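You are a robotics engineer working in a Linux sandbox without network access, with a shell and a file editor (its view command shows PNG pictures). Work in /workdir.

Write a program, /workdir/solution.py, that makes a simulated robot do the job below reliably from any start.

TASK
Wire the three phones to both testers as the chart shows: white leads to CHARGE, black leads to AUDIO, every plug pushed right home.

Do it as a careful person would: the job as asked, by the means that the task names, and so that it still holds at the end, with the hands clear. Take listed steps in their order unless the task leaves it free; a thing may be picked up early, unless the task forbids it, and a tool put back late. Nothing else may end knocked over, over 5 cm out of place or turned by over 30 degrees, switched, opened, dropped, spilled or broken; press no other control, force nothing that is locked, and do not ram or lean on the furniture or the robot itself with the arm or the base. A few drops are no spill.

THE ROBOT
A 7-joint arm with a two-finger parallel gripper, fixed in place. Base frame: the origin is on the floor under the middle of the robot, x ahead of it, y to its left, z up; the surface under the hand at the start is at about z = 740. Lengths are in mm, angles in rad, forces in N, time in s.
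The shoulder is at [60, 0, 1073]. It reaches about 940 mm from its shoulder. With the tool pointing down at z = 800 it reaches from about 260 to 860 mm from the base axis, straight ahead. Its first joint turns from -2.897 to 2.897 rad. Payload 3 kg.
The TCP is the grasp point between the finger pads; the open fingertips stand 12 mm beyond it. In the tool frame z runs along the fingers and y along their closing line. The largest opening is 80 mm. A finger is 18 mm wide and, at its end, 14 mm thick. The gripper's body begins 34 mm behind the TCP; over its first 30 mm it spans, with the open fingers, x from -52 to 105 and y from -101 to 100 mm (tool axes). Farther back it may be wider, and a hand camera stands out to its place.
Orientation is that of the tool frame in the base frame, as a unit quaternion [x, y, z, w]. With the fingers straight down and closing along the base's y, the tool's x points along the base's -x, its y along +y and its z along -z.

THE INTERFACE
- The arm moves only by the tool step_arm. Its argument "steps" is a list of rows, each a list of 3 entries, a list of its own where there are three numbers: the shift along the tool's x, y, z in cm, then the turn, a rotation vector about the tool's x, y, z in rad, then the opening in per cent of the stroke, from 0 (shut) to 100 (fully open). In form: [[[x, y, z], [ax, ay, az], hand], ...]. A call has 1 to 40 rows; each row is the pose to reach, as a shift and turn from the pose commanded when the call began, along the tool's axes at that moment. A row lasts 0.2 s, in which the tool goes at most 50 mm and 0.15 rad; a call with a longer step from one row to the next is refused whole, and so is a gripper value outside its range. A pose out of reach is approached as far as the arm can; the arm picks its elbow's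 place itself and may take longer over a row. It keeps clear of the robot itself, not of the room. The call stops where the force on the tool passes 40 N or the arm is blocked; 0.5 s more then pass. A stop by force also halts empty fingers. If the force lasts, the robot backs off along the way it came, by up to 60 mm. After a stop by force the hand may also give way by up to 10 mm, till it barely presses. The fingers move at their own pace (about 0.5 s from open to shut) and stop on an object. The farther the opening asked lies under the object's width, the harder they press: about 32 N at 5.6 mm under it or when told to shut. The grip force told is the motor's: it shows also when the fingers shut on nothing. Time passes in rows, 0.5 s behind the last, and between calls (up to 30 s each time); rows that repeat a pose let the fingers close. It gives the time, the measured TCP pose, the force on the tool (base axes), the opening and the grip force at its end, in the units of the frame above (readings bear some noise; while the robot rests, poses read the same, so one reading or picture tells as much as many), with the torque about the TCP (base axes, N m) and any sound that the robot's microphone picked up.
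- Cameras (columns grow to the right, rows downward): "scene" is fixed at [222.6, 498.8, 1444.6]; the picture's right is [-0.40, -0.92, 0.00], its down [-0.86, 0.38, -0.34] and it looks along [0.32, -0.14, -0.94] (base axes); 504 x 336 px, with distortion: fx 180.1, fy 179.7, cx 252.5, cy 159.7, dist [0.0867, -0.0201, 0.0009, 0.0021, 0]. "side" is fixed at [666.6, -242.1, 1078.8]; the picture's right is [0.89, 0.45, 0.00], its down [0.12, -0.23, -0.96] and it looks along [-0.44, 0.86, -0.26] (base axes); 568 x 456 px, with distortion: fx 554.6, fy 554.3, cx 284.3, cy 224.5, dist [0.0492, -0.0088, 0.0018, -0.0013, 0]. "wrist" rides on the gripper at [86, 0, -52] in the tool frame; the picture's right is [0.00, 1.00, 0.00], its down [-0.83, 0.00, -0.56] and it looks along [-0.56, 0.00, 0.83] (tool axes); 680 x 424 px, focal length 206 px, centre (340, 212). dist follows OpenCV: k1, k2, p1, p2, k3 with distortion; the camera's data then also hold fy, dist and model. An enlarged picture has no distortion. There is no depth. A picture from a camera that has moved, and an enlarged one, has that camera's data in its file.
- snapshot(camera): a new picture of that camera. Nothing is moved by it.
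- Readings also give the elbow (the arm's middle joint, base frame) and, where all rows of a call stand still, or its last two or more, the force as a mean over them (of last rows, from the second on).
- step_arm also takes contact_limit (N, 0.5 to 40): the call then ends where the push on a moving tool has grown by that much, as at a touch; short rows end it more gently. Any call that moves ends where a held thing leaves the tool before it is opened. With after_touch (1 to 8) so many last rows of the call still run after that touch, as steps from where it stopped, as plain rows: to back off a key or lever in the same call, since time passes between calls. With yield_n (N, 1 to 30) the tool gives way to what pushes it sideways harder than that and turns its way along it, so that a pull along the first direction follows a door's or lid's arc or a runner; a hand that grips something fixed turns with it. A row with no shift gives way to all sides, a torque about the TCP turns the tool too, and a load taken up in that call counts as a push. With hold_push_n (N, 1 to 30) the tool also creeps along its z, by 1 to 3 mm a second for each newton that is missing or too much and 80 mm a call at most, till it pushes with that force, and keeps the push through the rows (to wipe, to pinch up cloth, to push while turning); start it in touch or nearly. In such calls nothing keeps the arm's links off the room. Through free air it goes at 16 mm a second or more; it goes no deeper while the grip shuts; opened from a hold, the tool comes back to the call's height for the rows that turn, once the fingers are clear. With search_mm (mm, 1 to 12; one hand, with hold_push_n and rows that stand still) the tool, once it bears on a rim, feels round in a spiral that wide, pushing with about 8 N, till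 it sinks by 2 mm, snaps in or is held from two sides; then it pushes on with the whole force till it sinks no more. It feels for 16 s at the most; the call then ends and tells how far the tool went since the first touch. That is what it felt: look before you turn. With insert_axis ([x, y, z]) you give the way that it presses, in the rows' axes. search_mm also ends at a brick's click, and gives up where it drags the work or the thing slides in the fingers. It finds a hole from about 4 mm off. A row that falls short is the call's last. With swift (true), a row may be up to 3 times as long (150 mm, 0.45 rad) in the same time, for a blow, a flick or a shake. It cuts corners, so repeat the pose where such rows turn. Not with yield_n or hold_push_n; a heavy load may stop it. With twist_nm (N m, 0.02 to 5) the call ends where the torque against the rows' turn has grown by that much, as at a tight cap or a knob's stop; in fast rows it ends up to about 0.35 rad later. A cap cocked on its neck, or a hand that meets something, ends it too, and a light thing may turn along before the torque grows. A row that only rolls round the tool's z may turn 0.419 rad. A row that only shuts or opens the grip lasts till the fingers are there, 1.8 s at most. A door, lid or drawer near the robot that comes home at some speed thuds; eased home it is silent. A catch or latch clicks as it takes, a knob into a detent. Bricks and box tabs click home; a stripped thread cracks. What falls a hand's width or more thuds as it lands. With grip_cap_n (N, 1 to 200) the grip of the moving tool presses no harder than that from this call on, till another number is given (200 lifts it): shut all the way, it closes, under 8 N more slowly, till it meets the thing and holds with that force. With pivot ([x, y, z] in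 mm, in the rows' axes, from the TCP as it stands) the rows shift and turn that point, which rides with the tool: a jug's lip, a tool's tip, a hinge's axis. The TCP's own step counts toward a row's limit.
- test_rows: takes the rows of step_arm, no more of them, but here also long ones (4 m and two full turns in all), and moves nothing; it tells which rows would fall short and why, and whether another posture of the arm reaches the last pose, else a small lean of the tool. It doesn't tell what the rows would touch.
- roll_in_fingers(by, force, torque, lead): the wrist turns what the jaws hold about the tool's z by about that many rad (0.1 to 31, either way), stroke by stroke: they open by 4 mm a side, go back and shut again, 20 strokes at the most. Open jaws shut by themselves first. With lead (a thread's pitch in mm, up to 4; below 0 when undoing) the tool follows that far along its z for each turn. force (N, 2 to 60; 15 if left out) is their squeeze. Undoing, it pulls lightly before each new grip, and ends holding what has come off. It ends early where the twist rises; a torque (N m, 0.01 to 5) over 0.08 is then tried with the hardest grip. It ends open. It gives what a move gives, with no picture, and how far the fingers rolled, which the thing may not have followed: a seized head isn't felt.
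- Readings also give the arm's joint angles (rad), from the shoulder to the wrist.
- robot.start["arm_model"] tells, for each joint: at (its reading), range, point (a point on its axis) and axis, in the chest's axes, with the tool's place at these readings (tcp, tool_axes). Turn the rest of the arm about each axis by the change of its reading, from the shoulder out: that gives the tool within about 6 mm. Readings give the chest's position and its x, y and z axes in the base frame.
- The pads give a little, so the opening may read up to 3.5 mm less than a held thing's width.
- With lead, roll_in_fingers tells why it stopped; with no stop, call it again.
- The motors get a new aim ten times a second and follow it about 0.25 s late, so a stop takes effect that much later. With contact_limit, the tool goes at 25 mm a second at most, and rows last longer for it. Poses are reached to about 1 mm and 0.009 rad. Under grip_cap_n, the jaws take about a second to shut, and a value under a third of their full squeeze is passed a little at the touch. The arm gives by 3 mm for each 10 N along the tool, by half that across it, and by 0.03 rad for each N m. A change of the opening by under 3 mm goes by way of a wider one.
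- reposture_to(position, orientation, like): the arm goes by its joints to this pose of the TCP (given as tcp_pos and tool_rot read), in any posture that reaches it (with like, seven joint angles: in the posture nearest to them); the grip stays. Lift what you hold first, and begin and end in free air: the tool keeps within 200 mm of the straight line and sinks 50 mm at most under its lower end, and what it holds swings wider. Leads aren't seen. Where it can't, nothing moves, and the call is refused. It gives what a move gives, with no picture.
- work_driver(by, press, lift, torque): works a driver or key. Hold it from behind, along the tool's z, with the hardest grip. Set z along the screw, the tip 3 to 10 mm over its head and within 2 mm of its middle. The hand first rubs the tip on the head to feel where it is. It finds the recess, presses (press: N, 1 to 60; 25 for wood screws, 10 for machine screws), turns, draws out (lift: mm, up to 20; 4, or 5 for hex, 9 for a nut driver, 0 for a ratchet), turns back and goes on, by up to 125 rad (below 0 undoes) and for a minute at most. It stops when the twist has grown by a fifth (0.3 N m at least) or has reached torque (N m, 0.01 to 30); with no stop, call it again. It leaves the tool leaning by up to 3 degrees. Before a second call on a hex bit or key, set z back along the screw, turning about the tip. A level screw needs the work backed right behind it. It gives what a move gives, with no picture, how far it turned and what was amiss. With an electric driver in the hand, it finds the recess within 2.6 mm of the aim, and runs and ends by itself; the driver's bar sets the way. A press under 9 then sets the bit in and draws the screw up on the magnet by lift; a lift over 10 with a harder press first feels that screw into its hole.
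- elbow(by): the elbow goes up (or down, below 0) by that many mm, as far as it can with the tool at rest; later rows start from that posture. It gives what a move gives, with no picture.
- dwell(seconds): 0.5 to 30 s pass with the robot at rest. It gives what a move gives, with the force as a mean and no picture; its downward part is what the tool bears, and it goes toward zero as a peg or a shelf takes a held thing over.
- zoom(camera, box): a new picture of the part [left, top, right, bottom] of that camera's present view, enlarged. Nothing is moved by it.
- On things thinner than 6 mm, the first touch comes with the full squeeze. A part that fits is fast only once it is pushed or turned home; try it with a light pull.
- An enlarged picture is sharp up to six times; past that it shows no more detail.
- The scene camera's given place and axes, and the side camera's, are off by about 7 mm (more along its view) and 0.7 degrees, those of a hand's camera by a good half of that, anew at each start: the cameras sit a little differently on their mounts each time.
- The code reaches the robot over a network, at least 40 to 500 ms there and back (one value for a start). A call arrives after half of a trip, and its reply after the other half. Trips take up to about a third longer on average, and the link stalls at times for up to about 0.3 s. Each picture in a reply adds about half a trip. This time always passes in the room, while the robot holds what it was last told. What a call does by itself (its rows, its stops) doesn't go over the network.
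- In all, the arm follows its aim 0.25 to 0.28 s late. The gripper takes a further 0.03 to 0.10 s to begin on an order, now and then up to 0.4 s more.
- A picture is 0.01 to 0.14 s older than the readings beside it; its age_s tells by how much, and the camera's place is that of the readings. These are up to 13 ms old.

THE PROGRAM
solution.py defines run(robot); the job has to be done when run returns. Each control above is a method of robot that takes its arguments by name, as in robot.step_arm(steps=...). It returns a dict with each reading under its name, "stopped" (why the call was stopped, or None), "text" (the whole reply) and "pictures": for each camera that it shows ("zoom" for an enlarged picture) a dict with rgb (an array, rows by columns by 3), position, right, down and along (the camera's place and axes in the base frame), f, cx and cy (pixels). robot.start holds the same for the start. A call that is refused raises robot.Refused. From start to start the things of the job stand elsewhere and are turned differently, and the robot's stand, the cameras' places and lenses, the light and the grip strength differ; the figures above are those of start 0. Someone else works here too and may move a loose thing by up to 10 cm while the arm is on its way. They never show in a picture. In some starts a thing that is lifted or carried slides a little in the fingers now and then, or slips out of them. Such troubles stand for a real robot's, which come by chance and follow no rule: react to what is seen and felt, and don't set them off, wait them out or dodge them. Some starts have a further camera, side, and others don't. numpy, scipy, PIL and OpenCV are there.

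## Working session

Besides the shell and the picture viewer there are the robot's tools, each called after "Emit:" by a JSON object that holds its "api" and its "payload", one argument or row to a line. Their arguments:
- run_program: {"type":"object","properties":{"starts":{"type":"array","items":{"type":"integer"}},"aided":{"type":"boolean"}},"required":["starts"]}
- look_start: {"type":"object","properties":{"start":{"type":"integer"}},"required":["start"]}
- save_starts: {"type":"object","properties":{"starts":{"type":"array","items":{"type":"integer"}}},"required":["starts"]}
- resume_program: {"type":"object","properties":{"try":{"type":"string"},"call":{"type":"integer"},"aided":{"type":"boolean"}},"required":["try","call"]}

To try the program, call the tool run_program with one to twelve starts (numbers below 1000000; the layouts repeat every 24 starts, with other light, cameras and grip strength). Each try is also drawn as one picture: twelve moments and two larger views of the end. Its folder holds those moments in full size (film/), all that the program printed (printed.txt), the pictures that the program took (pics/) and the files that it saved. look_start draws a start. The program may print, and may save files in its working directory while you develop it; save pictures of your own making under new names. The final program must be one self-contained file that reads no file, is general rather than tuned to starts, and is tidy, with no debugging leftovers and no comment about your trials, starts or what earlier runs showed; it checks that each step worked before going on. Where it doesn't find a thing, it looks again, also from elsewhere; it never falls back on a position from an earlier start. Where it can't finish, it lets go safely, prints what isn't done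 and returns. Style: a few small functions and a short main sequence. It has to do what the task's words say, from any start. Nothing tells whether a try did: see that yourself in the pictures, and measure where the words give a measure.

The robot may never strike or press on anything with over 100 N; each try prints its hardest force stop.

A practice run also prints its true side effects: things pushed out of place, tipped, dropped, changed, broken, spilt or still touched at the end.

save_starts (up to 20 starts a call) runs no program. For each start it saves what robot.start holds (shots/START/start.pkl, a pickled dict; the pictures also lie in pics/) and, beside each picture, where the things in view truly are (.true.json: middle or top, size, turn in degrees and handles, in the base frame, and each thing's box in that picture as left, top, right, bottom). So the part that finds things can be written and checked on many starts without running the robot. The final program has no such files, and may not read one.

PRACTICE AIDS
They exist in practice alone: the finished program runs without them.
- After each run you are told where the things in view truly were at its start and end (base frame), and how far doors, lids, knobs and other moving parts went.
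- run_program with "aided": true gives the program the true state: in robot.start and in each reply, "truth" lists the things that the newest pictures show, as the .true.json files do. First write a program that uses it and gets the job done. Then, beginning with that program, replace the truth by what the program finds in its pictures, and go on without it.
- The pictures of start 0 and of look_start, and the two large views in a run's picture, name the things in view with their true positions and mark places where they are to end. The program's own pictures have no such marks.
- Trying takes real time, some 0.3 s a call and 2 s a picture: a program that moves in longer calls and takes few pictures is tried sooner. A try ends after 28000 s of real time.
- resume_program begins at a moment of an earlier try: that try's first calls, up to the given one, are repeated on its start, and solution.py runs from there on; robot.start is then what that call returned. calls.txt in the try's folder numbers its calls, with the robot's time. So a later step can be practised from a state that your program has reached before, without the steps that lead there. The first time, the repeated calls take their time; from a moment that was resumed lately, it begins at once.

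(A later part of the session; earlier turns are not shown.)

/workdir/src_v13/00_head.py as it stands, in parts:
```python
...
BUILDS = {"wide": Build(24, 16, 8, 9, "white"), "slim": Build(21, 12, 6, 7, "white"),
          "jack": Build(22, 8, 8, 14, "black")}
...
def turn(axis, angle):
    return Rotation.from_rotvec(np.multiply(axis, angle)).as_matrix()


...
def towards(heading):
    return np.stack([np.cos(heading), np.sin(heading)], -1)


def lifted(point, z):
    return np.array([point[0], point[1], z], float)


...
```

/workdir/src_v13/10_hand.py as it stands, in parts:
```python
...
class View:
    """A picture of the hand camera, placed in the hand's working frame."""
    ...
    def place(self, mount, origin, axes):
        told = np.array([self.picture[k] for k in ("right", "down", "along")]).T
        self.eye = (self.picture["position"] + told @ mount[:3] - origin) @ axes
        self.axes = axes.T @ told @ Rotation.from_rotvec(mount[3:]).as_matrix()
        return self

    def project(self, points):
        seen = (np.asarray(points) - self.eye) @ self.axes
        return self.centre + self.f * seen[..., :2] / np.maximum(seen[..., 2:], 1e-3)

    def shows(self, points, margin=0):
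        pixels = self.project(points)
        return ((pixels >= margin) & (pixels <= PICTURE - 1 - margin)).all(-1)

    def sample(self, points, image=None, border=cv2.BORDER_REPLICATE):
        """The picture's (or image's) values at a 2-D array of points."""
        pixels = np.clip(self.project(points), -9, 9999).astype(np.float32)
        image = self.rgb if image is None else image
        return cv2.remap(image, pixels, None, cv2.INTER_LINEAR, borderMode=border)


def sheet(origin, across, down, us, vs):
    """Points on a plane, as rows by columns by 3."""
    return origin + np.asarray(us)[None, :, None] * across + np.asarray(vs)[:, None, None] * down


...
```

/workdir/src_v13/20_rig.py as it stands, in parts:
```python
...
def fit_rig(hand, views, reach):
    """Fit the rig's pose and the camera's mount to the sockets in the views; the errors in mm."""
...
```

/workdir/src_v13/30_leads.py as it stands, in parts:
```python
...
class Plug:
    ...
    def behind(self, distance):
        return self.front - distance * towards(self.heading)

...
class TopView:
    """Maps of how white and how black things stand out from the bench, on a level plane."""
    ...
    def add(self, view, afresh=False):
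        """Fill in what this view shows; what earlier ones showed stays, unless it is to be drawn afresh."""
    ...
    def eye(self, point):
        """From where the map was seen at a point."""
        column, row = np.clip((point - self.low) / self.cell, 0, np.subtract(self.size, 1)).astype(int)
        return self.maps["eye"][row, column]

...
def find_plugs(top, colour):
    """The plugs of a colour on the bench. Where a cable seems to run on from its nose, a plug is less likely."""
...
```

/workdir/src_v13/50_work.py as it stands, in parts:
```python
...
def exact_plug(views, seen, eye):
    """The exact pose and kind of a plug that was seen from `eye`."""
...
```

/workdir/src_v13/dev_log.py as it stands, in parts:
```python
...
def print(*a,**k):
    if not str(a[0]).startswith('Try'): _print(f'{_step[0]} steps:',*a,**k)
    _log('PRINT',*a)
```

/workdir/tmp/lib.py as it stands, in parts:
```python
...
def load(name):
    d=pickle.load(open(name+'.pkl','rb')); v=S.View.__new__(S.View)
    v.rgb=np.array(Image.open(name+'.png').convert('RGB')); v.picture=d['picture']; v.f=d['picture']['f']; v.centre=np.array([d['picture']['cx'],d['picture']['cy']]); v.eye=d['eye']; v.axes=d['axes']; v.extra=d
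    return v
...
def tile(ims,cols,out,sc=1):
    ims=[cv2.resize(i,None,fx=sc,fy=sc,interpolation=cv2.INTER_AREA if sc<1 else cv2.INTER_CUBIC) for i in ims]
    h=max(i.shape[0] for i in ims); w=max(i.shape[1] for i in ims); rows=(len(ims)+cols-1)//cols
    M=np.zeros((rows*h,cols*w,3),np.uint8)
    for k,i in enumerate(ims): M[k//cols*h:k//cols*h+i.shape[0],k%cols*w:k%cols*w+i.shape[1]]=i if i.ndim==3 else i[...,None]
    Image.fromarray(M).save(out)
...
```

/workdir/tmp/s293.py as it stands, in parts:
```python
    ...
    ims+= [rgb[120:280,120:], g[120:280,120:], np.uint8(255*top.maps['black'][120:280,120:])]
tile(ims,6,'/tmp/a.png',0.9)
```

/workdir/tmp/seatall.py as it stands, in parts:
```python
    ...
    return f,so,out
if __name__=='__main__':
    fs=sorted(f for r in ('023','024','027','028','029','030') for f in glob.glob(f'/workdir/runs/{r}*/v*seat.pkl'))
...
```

View /workdir/runs/031_start318/film.png

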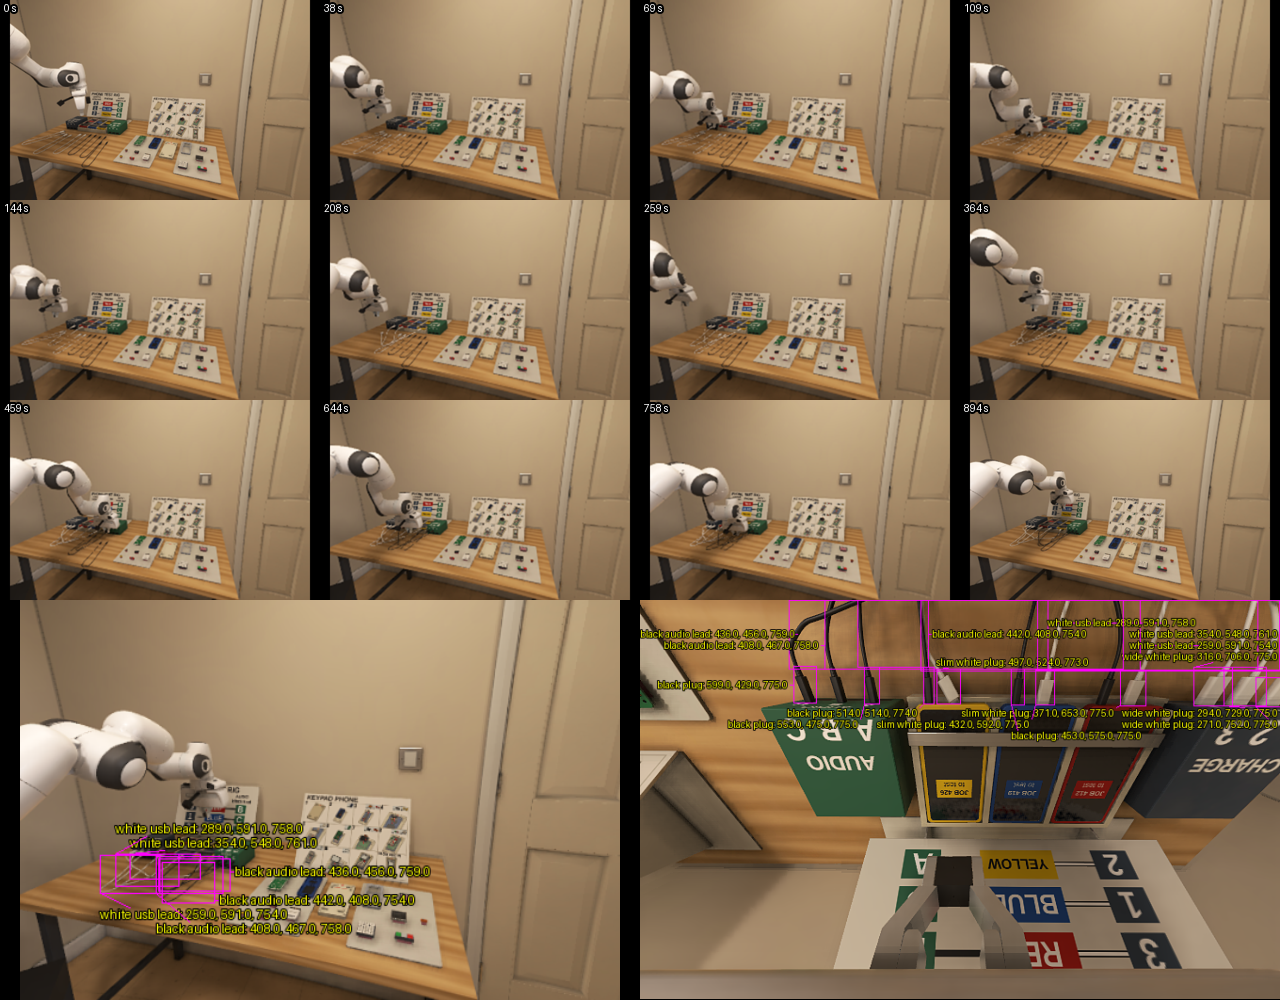

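```bash
cd /workdir/tmp && cat > pp.py <<'E'
from lib import *
import json
def pics(run): return sorted(glob.glob(f'/workdir/runs/{run}/pics/*.png'),key=lambda f:int(os.path.basename(f).split('_')[0]))
if __name__=='__main__':
    fs=pics(sys.argv[1]); idx=eval(sys.argv[2]); ims=[]
    for i in idx:
        im=np.array(Image.open(fs[i]).convert('RGB')); cv2.putText(im,f'{i} {os.path.basename(fs[i])}',(5,25),0,0.9,(255,0,255),2); ims.append(im)
    tile(ims,int(sys.argv[3]),sys.argv[5] if len(sys.argv)>5 else '/tmp/a.png',float(sys.argv[4]))
E
python pp.py 031_start318 'range(-15,0)' 4 0.55; cat ../runs/031_start318/pics/595_zoom.json; ls ../runs/031_start324/film ../runs/031_start331/film
```

```text
{"position": [478.6, 517.4, 974.2], "right": [-0.7089, 0.7053, -0.0048], "down": [0.5816, 0.5882, 0.562], "along": [0.3992, 0.3955, -0.8271], "f": 927.3, "cx": 337.7, "cy": 838.0, "age_s": 0.086}../runs/031_start324/film:
00_0s.png
01_102s.png
02_276s.png
03_668s.png
04_1015s.png
05_1534s.png
06_2321s.png
07_2862s.png
08_3531s.png
09_4349s.png
10_5342s.png
11_6454s.png

../runs/031_start331/film:
00_0s.png
01_74s.png
02_210s.png
03_413s.png
04_707s.png
05_969s.png
06_1485s.png
07_2056s.png
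08_2527s.png
09_2950s.png
10_3627s.png
11_4130s.png
```

View /tmp/a.png

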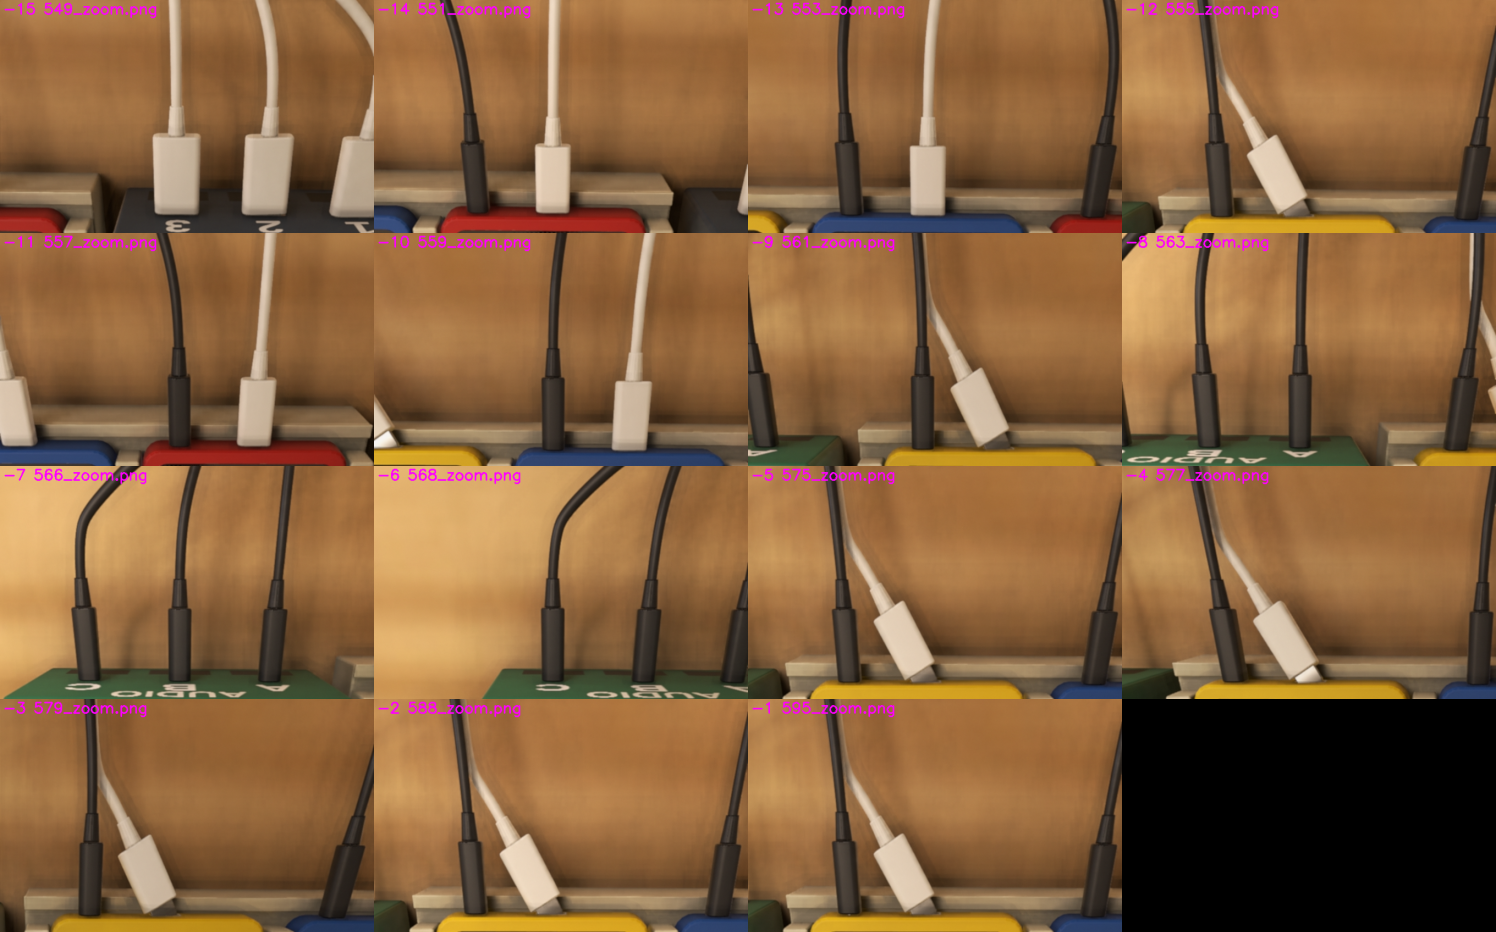

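```bash
cd /workdir/tmp && cat > pl2.py <<'E'
from pp import *
def meta(f): return json.load(open(f[:-3]+'json'))
def surveys(run):
    fs=pics(run); M=[meta(f) for f in fs]
    return [i for i in range(len(fs)-4) if abs(M[i]['f']-M[i+1]['f'])<1 and 470<M[i]['f']<495 and 550<M[i+2]['f']<570],fs,M
def view(f,origin,yaw):
    m=meta(f); m={k:np.array(x) if isinstance(x,list) else x for k,x in m.items()}; m['rgb']=np.array(Image.open(f).convert('RGB'))
    v=S.View.__new__(S.View); v.picture=m; v.rgb=m['rgb']; v.f=m['f']; v.centre=np.array([m['cx'],m['cy']]); return v.place(np.zeros(6),origin,S.turn(S.Z,yaw))
# origin from the true place of the plug in socket w230
W230={'318':(271,752),'324':(377,717),'331':(235,646),'326':(200,681)}
def frame(run):
    yaw=np.pi/4; p=np.array([*W230[run[-3:]],740.]); return p-S.turn(S.Z,yaw)@[-11.5,230,0],yaw
def mosaic(run,i,fs,low=(-330,-300),high=(40,400),cell=1.0):
    o,yaw=frame(run); top=S.TopView(low,high,cell); out=np.zeros((*top.size[::-1],3),np.uint8); done=np.zeros(top.size[::-1],bool)
    for f in fs[i:i+5]:
        v=view(f,o,yaw); P=S.sheet(np.array([0,0,3.5]),S.X,S.Y,low[0]+cell*np.arange(top.size[0]),low[1]+cell*np.arange(top.size[1]))
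        sh=v.shows(P)&~done; out[sh]=v.sample(P)[sh]; done|=sh
    return np.ascontiguousarray(out.transpose(1,0,2)[::-1,::-1])
if __name__=='__main__':
    run=sys.argv[1]; ss,fs,M=surveys(run); print(len(ss),ss)
    ims=[]; lo,hi=eval(sys.argv[5]) if len(sys.argv)>5 else ((-330,-300),(40,400))
    for k in eval(sys.argv[2]):
        im=mosaic(run,ss[k-1],fs,lo,hi,1/float(sys.argv[4])); cv2.putText(im,str(k),(5,25),0,0.9,(255,0,255),2); ims.append(im)
    tile(ims,int(sys.argv[3]),os.environ.get('OUT','/tmp/a.png'))
E
python pl2.py 031_start318 'range(3,15)' 3 0.72; OUT=/tmp/b.png python pl2.py 031_start324 '[1,4,8,12,16,20,24,28,32,36,40,48,56,64,72,80,85,90]' 5 0.62 '((-330,-100),(40,400))' | cut -c1-50;  OUT=/tmp/c.png python pl2.py 031_start331 '[1,4,8,12,16,20,24,28,32,36,40,48,56,64,72,80,85,90]' 5 0.62 '((-330,-100),(40,400))' | cut -c1-50; head -30 ../runs/031_start324/printed.txt | uniq -c; echo;  head -30 ../runs/031_start331/printed.txt | uniq -c
```

```text
15 [12, 19, 28, 35, 44, 53, 62, 71, 80, 89, 96, 103, 110, 117, 124]
90 [12, 19, 26, 35, 42, 49, 56, 63, 70, 77, 84, 91
90 [12, 19, 26, 33, 40, 47, 54, 61, 68, 83, 92, 10
      1 Trying again: the fingers shut to 0.0 mm
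      2 Trying again: the plug is not where it was
      1 Trying again: the plug cannot be reached
      2 Trying again: the plug is not where it was
      1 Trying again: the fingers shut to 0.0 mm
      1 Trying again: the arm fell short (stopped in row 6: the held thing left the tool; the commanded pose is now the measured one)
      1 Trying again: the plug is not where it was
      1 Trying again: the fingers shut to 0.1 mm
      2 Trying again: the lead is caught, or has slipped out
      2 Trying again: the fingers shut to 0.1 mm
      1 Trying again: the fingers shut to 0.0 mm
      1 Trying again: the plug did not go in
      1 Trying again: the plug is not where it was
      1 Trying again: the plug slipped out
      1 Trying again: the fingers shut to 0.1 mm
      1 Trying again: the plug did not go in
      1 Trying again: the fingers shut to 25.7 mm
      1 Trying again: the plug slipped out
      7 Trying again: the plug is not where it was
      1 Trying again: the fingers shut to 0.1 mm

      1 Trying again: the fingers came down on something
      1 Trying again: the lead is caught, or has slipped out
      2 Trying again: the fingers came down on something
      1 Trying again: the fingers shut to 2.9 mm
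      1 Trying again: the plug is not where it was
      1 Trying again: the plug slipped out
      1 Trying again: the plug did not go in
      1 Trying again: the plug is not where it was
      1 Trying again: the fingers shut to 0.3 mm
      1 Trying again: the fingers shut to 0.2 mm
      2 Trying again: the plug is not where it was
      1 Trying again: no plug was found for the empty sockets
      2 Trying again: the plug is not where it was
      1 Trying again: the fingers shut to 0.1 mm
      2 Trying again: the plug is not where it was
      1 Trying again: the fingers shut to 0.2 mm
      5 Trying again: the plug is not where it was
      1 Trying again: the plug slipped out
      4 Trying again: the plug is not where it was
```

View /tmp/a.png

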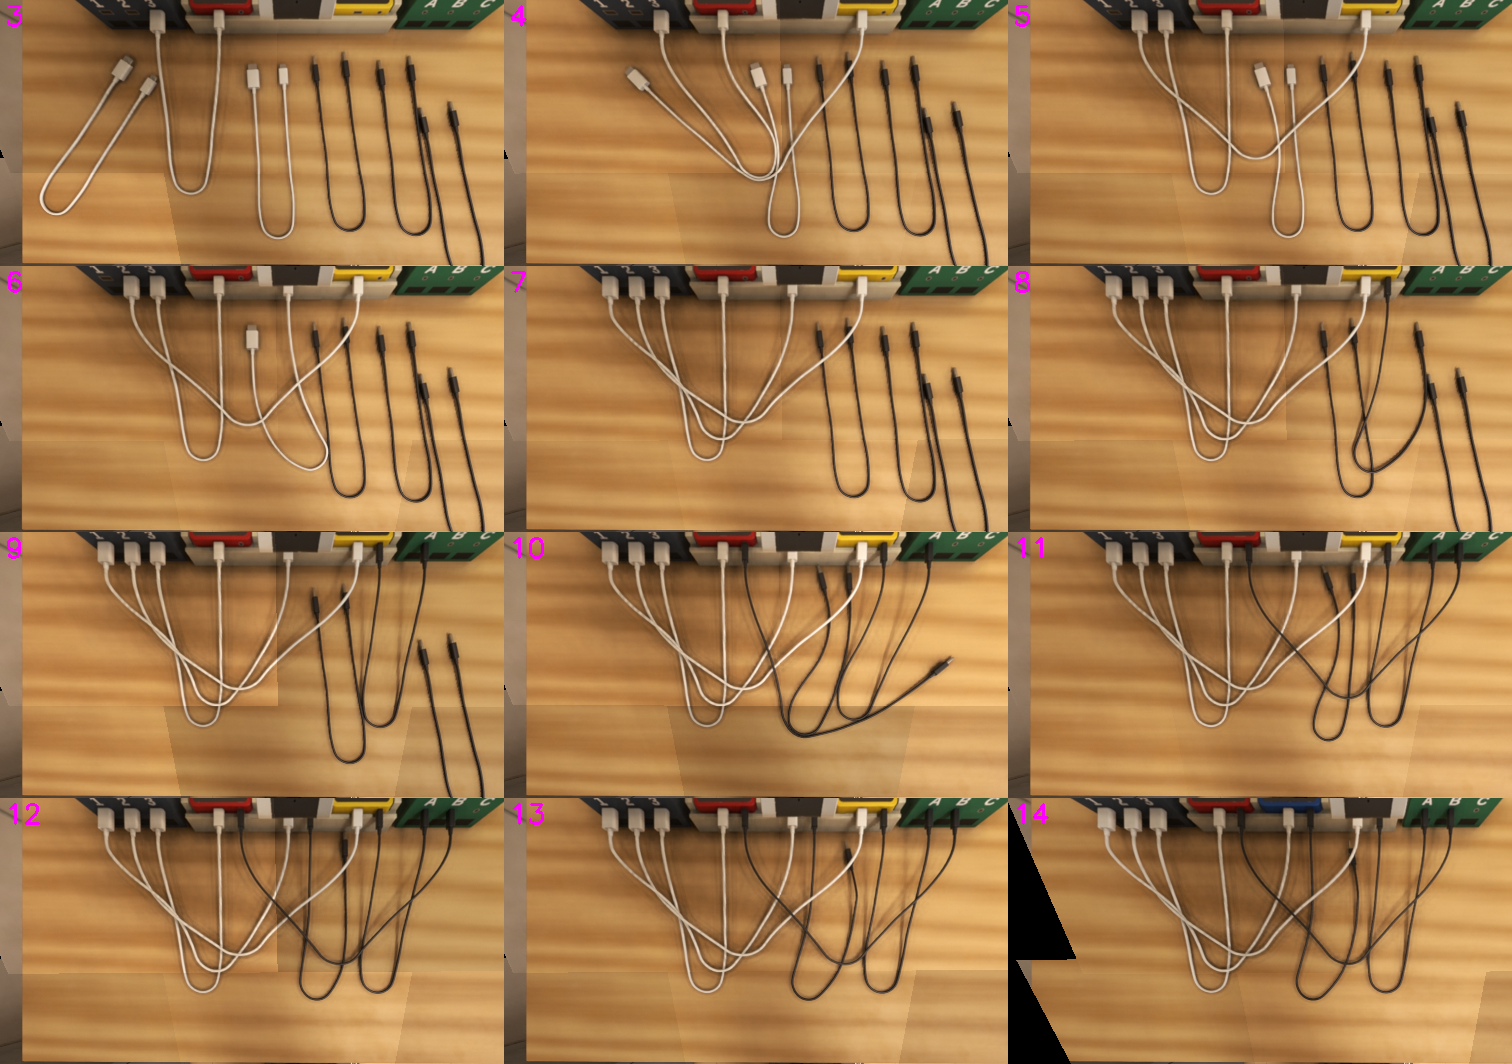

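View /tmp/b.png

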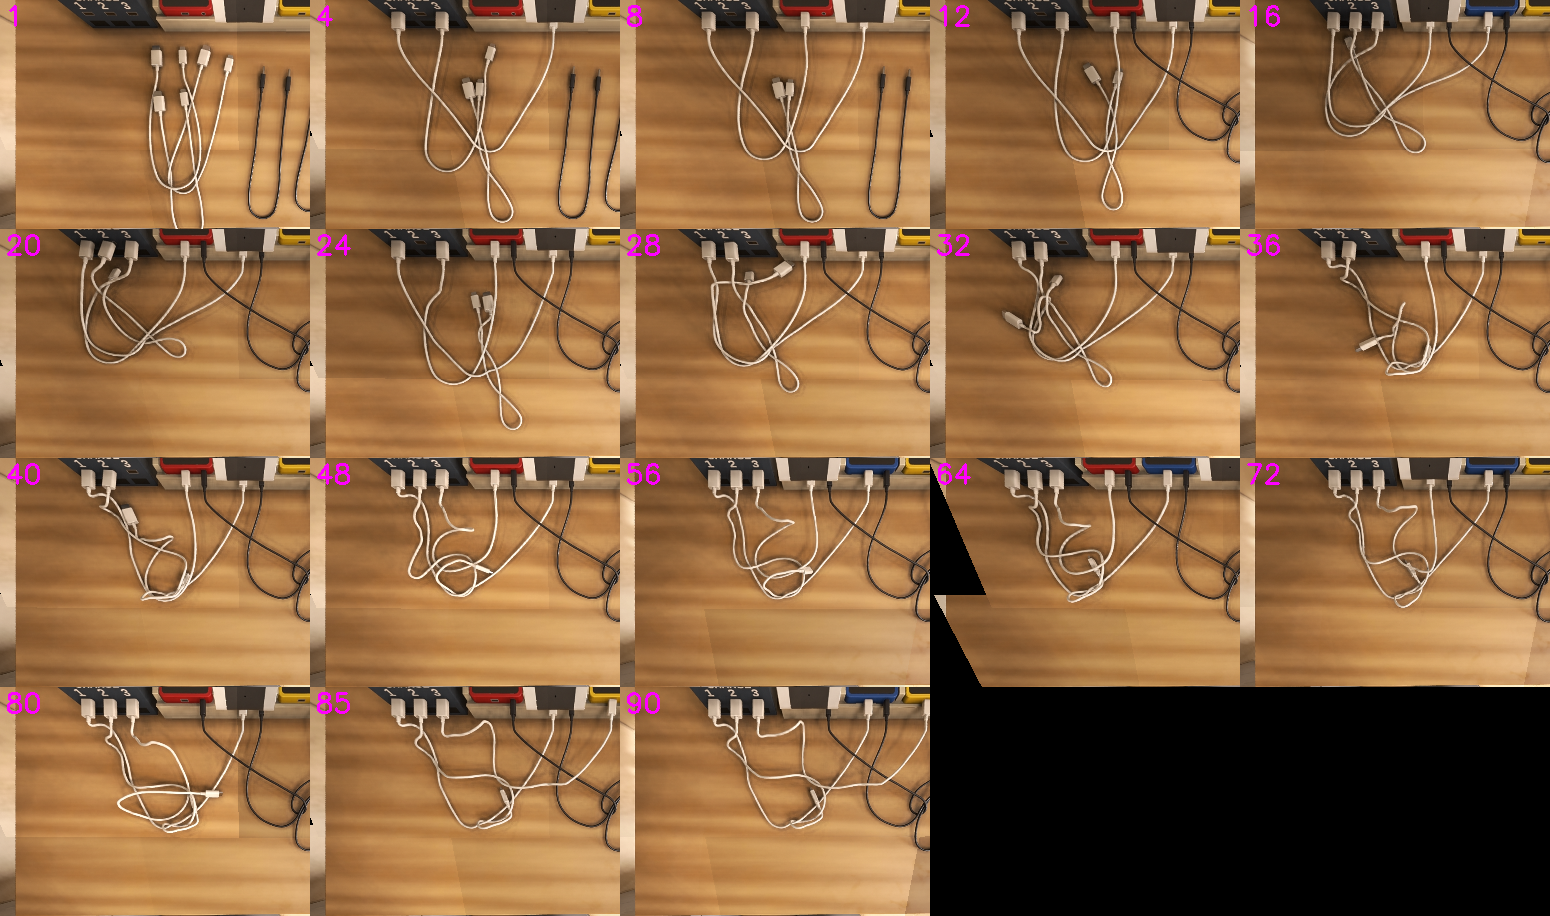

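View /tmp/c.png

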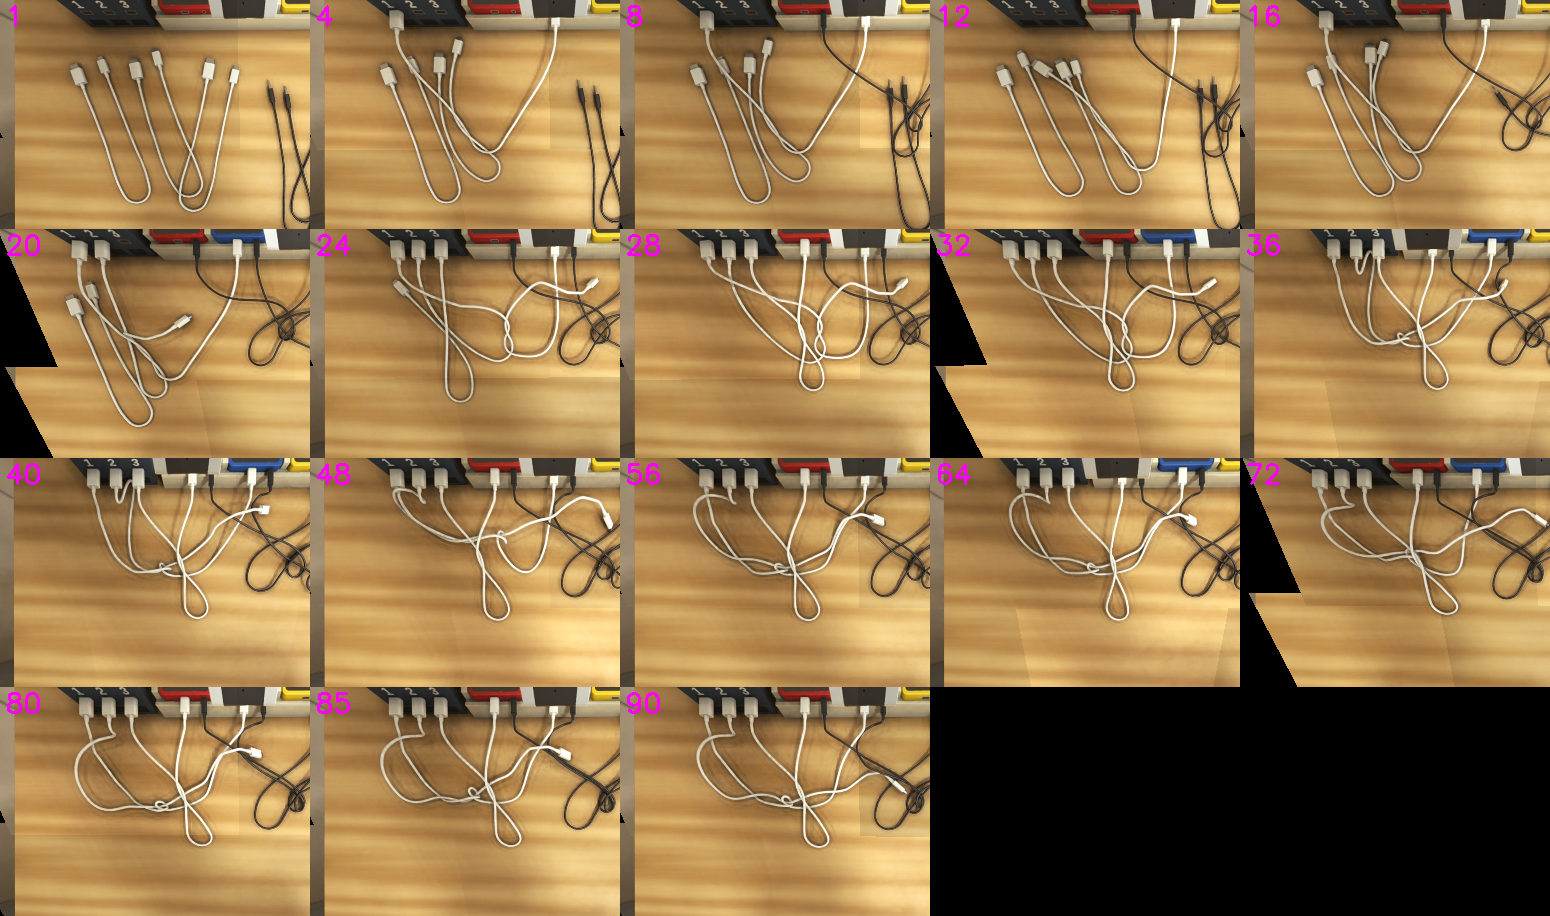

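```bash
cd /workdir/tmp && cat > off.py <<'E'
from pl2 import *
class FakeHand:
    def __init__(s,o,yaw): s.mount=np.zeros(6); s.set_frame(o,yaw)
    def set_frame(s,o,yaw): s.origin=np.array(o,float); s.axes=S.turn(S.Z,yaw); s.yaw=yaw
def calib(run):
    c=f'/workdir/tmp/cal_{run}.pkl'
    if os.path.exists(c): return pickle.load(open(c,'rb'))
    fs=pics(run); o,yaw=frame(run); h=FakeHand(o,yaw)
    vs=[view(f,o,yaw) for f in fs[:12] if 600<meta(f)['f']<640 and 'zoom' in f]
    for reach in (14,7,4,2): e=S.fit_rig(h,vs,reach)
    print(len(vs),len(e),np.median(e))
    pickle.dump((h.origin,h.yaw,h.mount),open(c,'wb')); return h.origin,h.yaw,h.mount
def V(run,f):
    o,yaw,m=calib(run); return view(f,o,yaw).place(m,o,S.turn(S.Z,yaw))
def step_data(run,k,cache={}):
    if run not in cache: cache[run]=surveys(run)
    ss,fs,M=cache[run]; i=ss[k-1]; j=ss[k] if k<len(ss) else len(fs)
    top=S.TopView((-400,-372),(150,430),1.0)
    for f in fs[i:i+5]: top.add(V(run,f))
    close=[V(run,fs[n]) for n in range(i+5,j) if 445<M[n]['f']<462]
    return top,close
if __name__=='__main__':
    run=sys.argv[1]; ims=[]
    for k in eval(sys.argv[2]):
        top,close=step_data(run,k)
        ps=S.find_plugs(top,'white')
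        if len(close)<2 or not ps: print(k,'none',len(close),len(ps)); continue
        def mid(v):
            ray=v.axes@np.r_[(np.array([340,212])-v.centre)/v.f,1]; return (v.eye+ray*(3.5-v.eye[2])/ray[2])[:2]
        m=(mid(close[0])+mid(close[1]))/2
        seen=min(ps,key=lambda p:np.linalg.norm(p.behind(45)-m))
        p=S.exact_plug(close,seen,top.eye(seen.front))
        print(k,seen.kind,seen.front.round(),f'{seen.heading:.2f} s{seen.score:.2f} off{np.linalg.norm(seen.behind(45)-m):.0f} ->',p.kind,p.front.round(),f'{p.heading:.2f} z{p.z:.0f} s{p.score:.2f}')
        for v in close:
            im=v.rgb.copy(); b=S.BUILDS[p.kind]
            c=[p.behind(d)+s*b.width/2*S.towards(p.heading+np.pi/2) for d,s in ((0,1),(b.length,1),(b.length,-1),(0,-1))]
            cv2.polylines(im,[np.int32(v.project(np.c_[c,[p.z+2]*4]))],False,(0,0,255),1)
            u=np.int32(np.clip(v.project(S.lifted(p.behind(25),p.z)),[95,95],[585,329])); im=im[u[1]-95:u[1]+95,u[0]-95:u[0]+95].copy(); cv2.putText(im,str(k),(3,16),0,0.6,(255,0,255),2); ims.append(im)
    tile(ims,8,os.environ.get('OUT','/tmp/a.png'))
E
(python off.py 031_start331 'list(range(22,46))+[50,57,65,81]' > /tmp/o1.txt 2>&1 &) ; OUT=/tmp/b.png python off.py 031_start324 'list(range(10,40))' > /tmp/o2.txt 2>&1; sleep 3; cat /tmp/o1.txt /tmp/o2.txt; cat ../src/dev_resume.py
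```

```text
6 22 0.13029842694903723
22 slim [-38. -65.] -0.82 s0.44 off5 -> slim [-42. -62.] -0.73 z12 s0.45
23 wide [-70. 279.] 0.30 s0.77 off5 -> wide [-71. 280.] 0.36 z3 s1.00
24 slim [-44. 256.] 0.71 s0.98 off5 -> slim [-45. 257.] 0.76 z4 s1.00
25 slim [-36. 259.] 0.64 s0.99 off4 -> slim [-36. 259.] 0.65 z3 s1.00
26 slim [-31. 267.] 0.60 s1.00 off6 -> slim [-32. 267.] 0.63 z3 s1.00
27 slim [-99. 317.] 1.09 s1.00 off5 -> slim [-99. 317.] 1.13 z4 s1.00
28 slim [ -6. 221.] -0.03 s0.27 off7 -> slim [ -7. 220.] 0.14 z16 s0.37
29 slim [-45. -58.] -1.05 s0.48 off5 -> slim [-44. -64.] -0.79 z15 s0.26
30 none 0 2
31 slim [-42. -66.] -0.98 s0.41 off5 -> slim [-41. -60.] -0.71 z5 s0.36
32 slim [-39. -61.] -0.90 s0.41 off5 -> slim [-42. -61.] -0.67 z13 s0.38
33 slim [-35. -65.] -0.60 s0.33 off5 -> slim [-41. -59.] -0.72 z0 s0.41
34 slim [ -6. 217.] -0.04 s0.26 off5 -> slim [ -5. 206.] 0.12 z11 s0.46
35 none 0 9
36 slim [-136.  101.] -2.74 s0.30 off5 -> slim [-139.  106.] -2.80 z15 s0.27
37 slim [-52. -44.] -1.46 s0.82 off5 -> slim [-53. -42.] -1.19 z-1 s0.58
38 slim [-42. -33.] -1.61 s0.95 off4 -> slim [-46. -33.] -1.34 z8 s0.28
39 slim [ -6. 193.] 0.11 s0.25 off66 -> slim [ -9. 188.] -0.01 z13 s0.20
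40 slim [-131.  142.] 1.01 s0.30 off4 -> slim [-132.  141.] 1.01 z10 s0.27
41 slim [-42. -33.] -1.61 s0.94 off5 -> slim [-47. -32.] -1.38 z4 s0.29
42 slim [ -6. 193.] 0.12 s0.26 off66 -> slim [ -6. 187.] -0.03 z7 s0.28
43 none 0 3
44 slim [-152.   45.] -0.75 s1.00 off5 -> slim [-153.   44.] -0.84 z4 s0.99
45 slim [-68. -84.] -2.74 s0.80 off5 -> slim [-75. -88.] -2.47 z10 s0.25
50 slim [-92. 116.] -1.65 s0.35 off5 -> slim [-103.  114.] -1.82 z25 s0.30
57 slim [-130.  146.] 0.94 s0.43 off5 -> slim [-130.  144.] 0.94 z6 s0.48
65 none 0 5
81 slim [-117.  117.] 0.56 s0.32 off4 -> slim [-117.  102.] 0.38 z19 s0.28
6 22 0.07129952047081681
10 slim [-231.  114.] -3.09 s0.31 off198 -> wide [-241.  113.] 2.92 z-1 s0.00
11 wide [-90. 144.] 0.22 s0.91 off2 -> wide [-92. 144.] 0.25 z4 s0.98
12 wide [-68. 142.] 0.56 s0.98 off1 -> wide [-68. 142.] 0.56 z4 s1.00
13 slim [-13. 175.] -0.37 s0.72 off1 -> slim [-12. 178.] -0.15 z2 s0.59
14 slim [-14. 224.] 0.23 s0.55 off8 -> slim [-22. 222.] 0.44 z9 s0.61
15 slim [-108.  259.] 2.81 s0.39 off2 -> slim [-115.  254.] 2.81 z5 s0.22
16 slim [-19. 223.] 0.41 s0.78 off1 -> slim [-21. 220.] 0.41 z8 s0.57
17 slim [-110.  255.] 2.78 s0.34 off1 -> slim [-115.  251.] 2.64 z14 s0.15
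18 slim [ -5. 231.] -0.15 s0.25 off23 -> wide [-24. 197.] -0.12 z33 s0.25
19 slim [-18. 217.] 0.41 s0.66 off1 -> slim [-21. 216.] 0.44 z8 s0.62
20 none 0 6
21 wide [-78. 219.] 3.04 s0.59 off2 -> slim [-78. 216.] 2.85 z8 s0.33
22 wide [ -9. 200.] 0.04 s0.62 off1 -> slim [-14. 200.] 0.11 z12 s0.60
23 slim [-67. 177.] 0.26 s1.00 off1 -> slim [-66. 178.] 0.31 z3 s0.89
24 wide [-67. 111.] 0.19 s0.80 off1 -> wide [-67. 112.] 0.22 z5 s0.78
25 slim [ -7. 171.] -0.41 s0.62 off2 -> slim [ -8. 171.] -0.29 z6 s0.64
26 wide [-10. 156.] -0.52 s0.62 off1 -> slim [-14. 157.] -0.39 z12 s0.68
27 wide [-12. 144.] -1.20 s0.58 off1 -> slim [-14. 141.] -1.00 z11 s0.59
28 wide [-15. 125.] -0.97 s0.76 off1 -> wide [-17. 124.] -0.81 z11 s0.69
29 wide [-16. 130.] -1.12 s0.72 off1 -> wide [-15. 130.] -1.00 z4 s0.97
30 wide [-16.  92.] -0.71 s0.73 off2 -> wide [-16.  93.] -0.68 z3 s0.98
31 wide [-61. 113.] -0.60 s0.77 off1 -> wide [-60. 113.] -0.57 z4 s0.91
32 none 0 11
33 wide [-149.  143.] -2.25 s0.47 off1 -> wide [-153.  139.] -2.31 z4 s0.37
34 wide [-135.  161.] 0.94 s0.77 off2 -> wide [-134.  161.] 0.92 z4 s0.97
35 slim [-60. 176.] 0.34 s0.86 off2 -> slim [-63. 174.] 0.43 z11 s0.79
36 slim [-144.  197.] 1.95 s0.56 off1 -> slim [-147.  195.] 2.00 z10 s0.62
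37 wide [-168.  173.] 2.74 s0.79 off1 -> wide [-168.  169.] 2.80 z10 s0.74
38 wide [-56. 155.] 0.15 s0.92 off2 -> wide [-57. 155.] 0.18 z4 s0.86
39 wide [-56. 153.] 0.15 s0.89 off1 -> wide [-58. 153.] 0.19 z4 s0.89

MAX_STEPS=4
def run(robot):
    robot.start.setdefault("arm_model",dict(point=[[0,0,0]])); robot.start.setdefault("chest position",[0,0,0])
    hand=Hand(robot); hand.set_frame(np.array([335.6905860395451, 632.8759649000662, 740.0]),0.7856252602307965); hand.mount=np.array([1.7897962612141796, 2.660329668745338, 1.573286000712348, -0.011666144203476479, -0.0047798114433518024, 0.0005811277088308045]); hand.shoulder=np.array([-642.5109102007856, -252.4222978502003, 332.9000000000001])
    job=Job(hand,[(('wide', 166.0), ('slim', 89.0)), (('wide', 230.0), ('slim', 3.0)), (('wide', 198.0), ('slim', -83.0)), (('jack', -198.0), ('jack', 62.0)), (('jack', -230.0), ('jack', -24.0)), (('jack', -166.0), ('jack', -110.0))])
    job.seated={('jack', -166.0), ('jack', -24.0), ('jack', -198.0), ('wide', 166.0), ('slim', 89.0), ('wide', 230.0), ('wide', 198.0), ('slim', -83.0), ('jack', -110.0), ('slim', 3.0), ('jack', -230.0)}; job.tried=set(job.seated); job.stalled=4
    try: job.wire(); print("All twelve plugs are home.")
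    except Trouble as t: print("Not done:",t)
```

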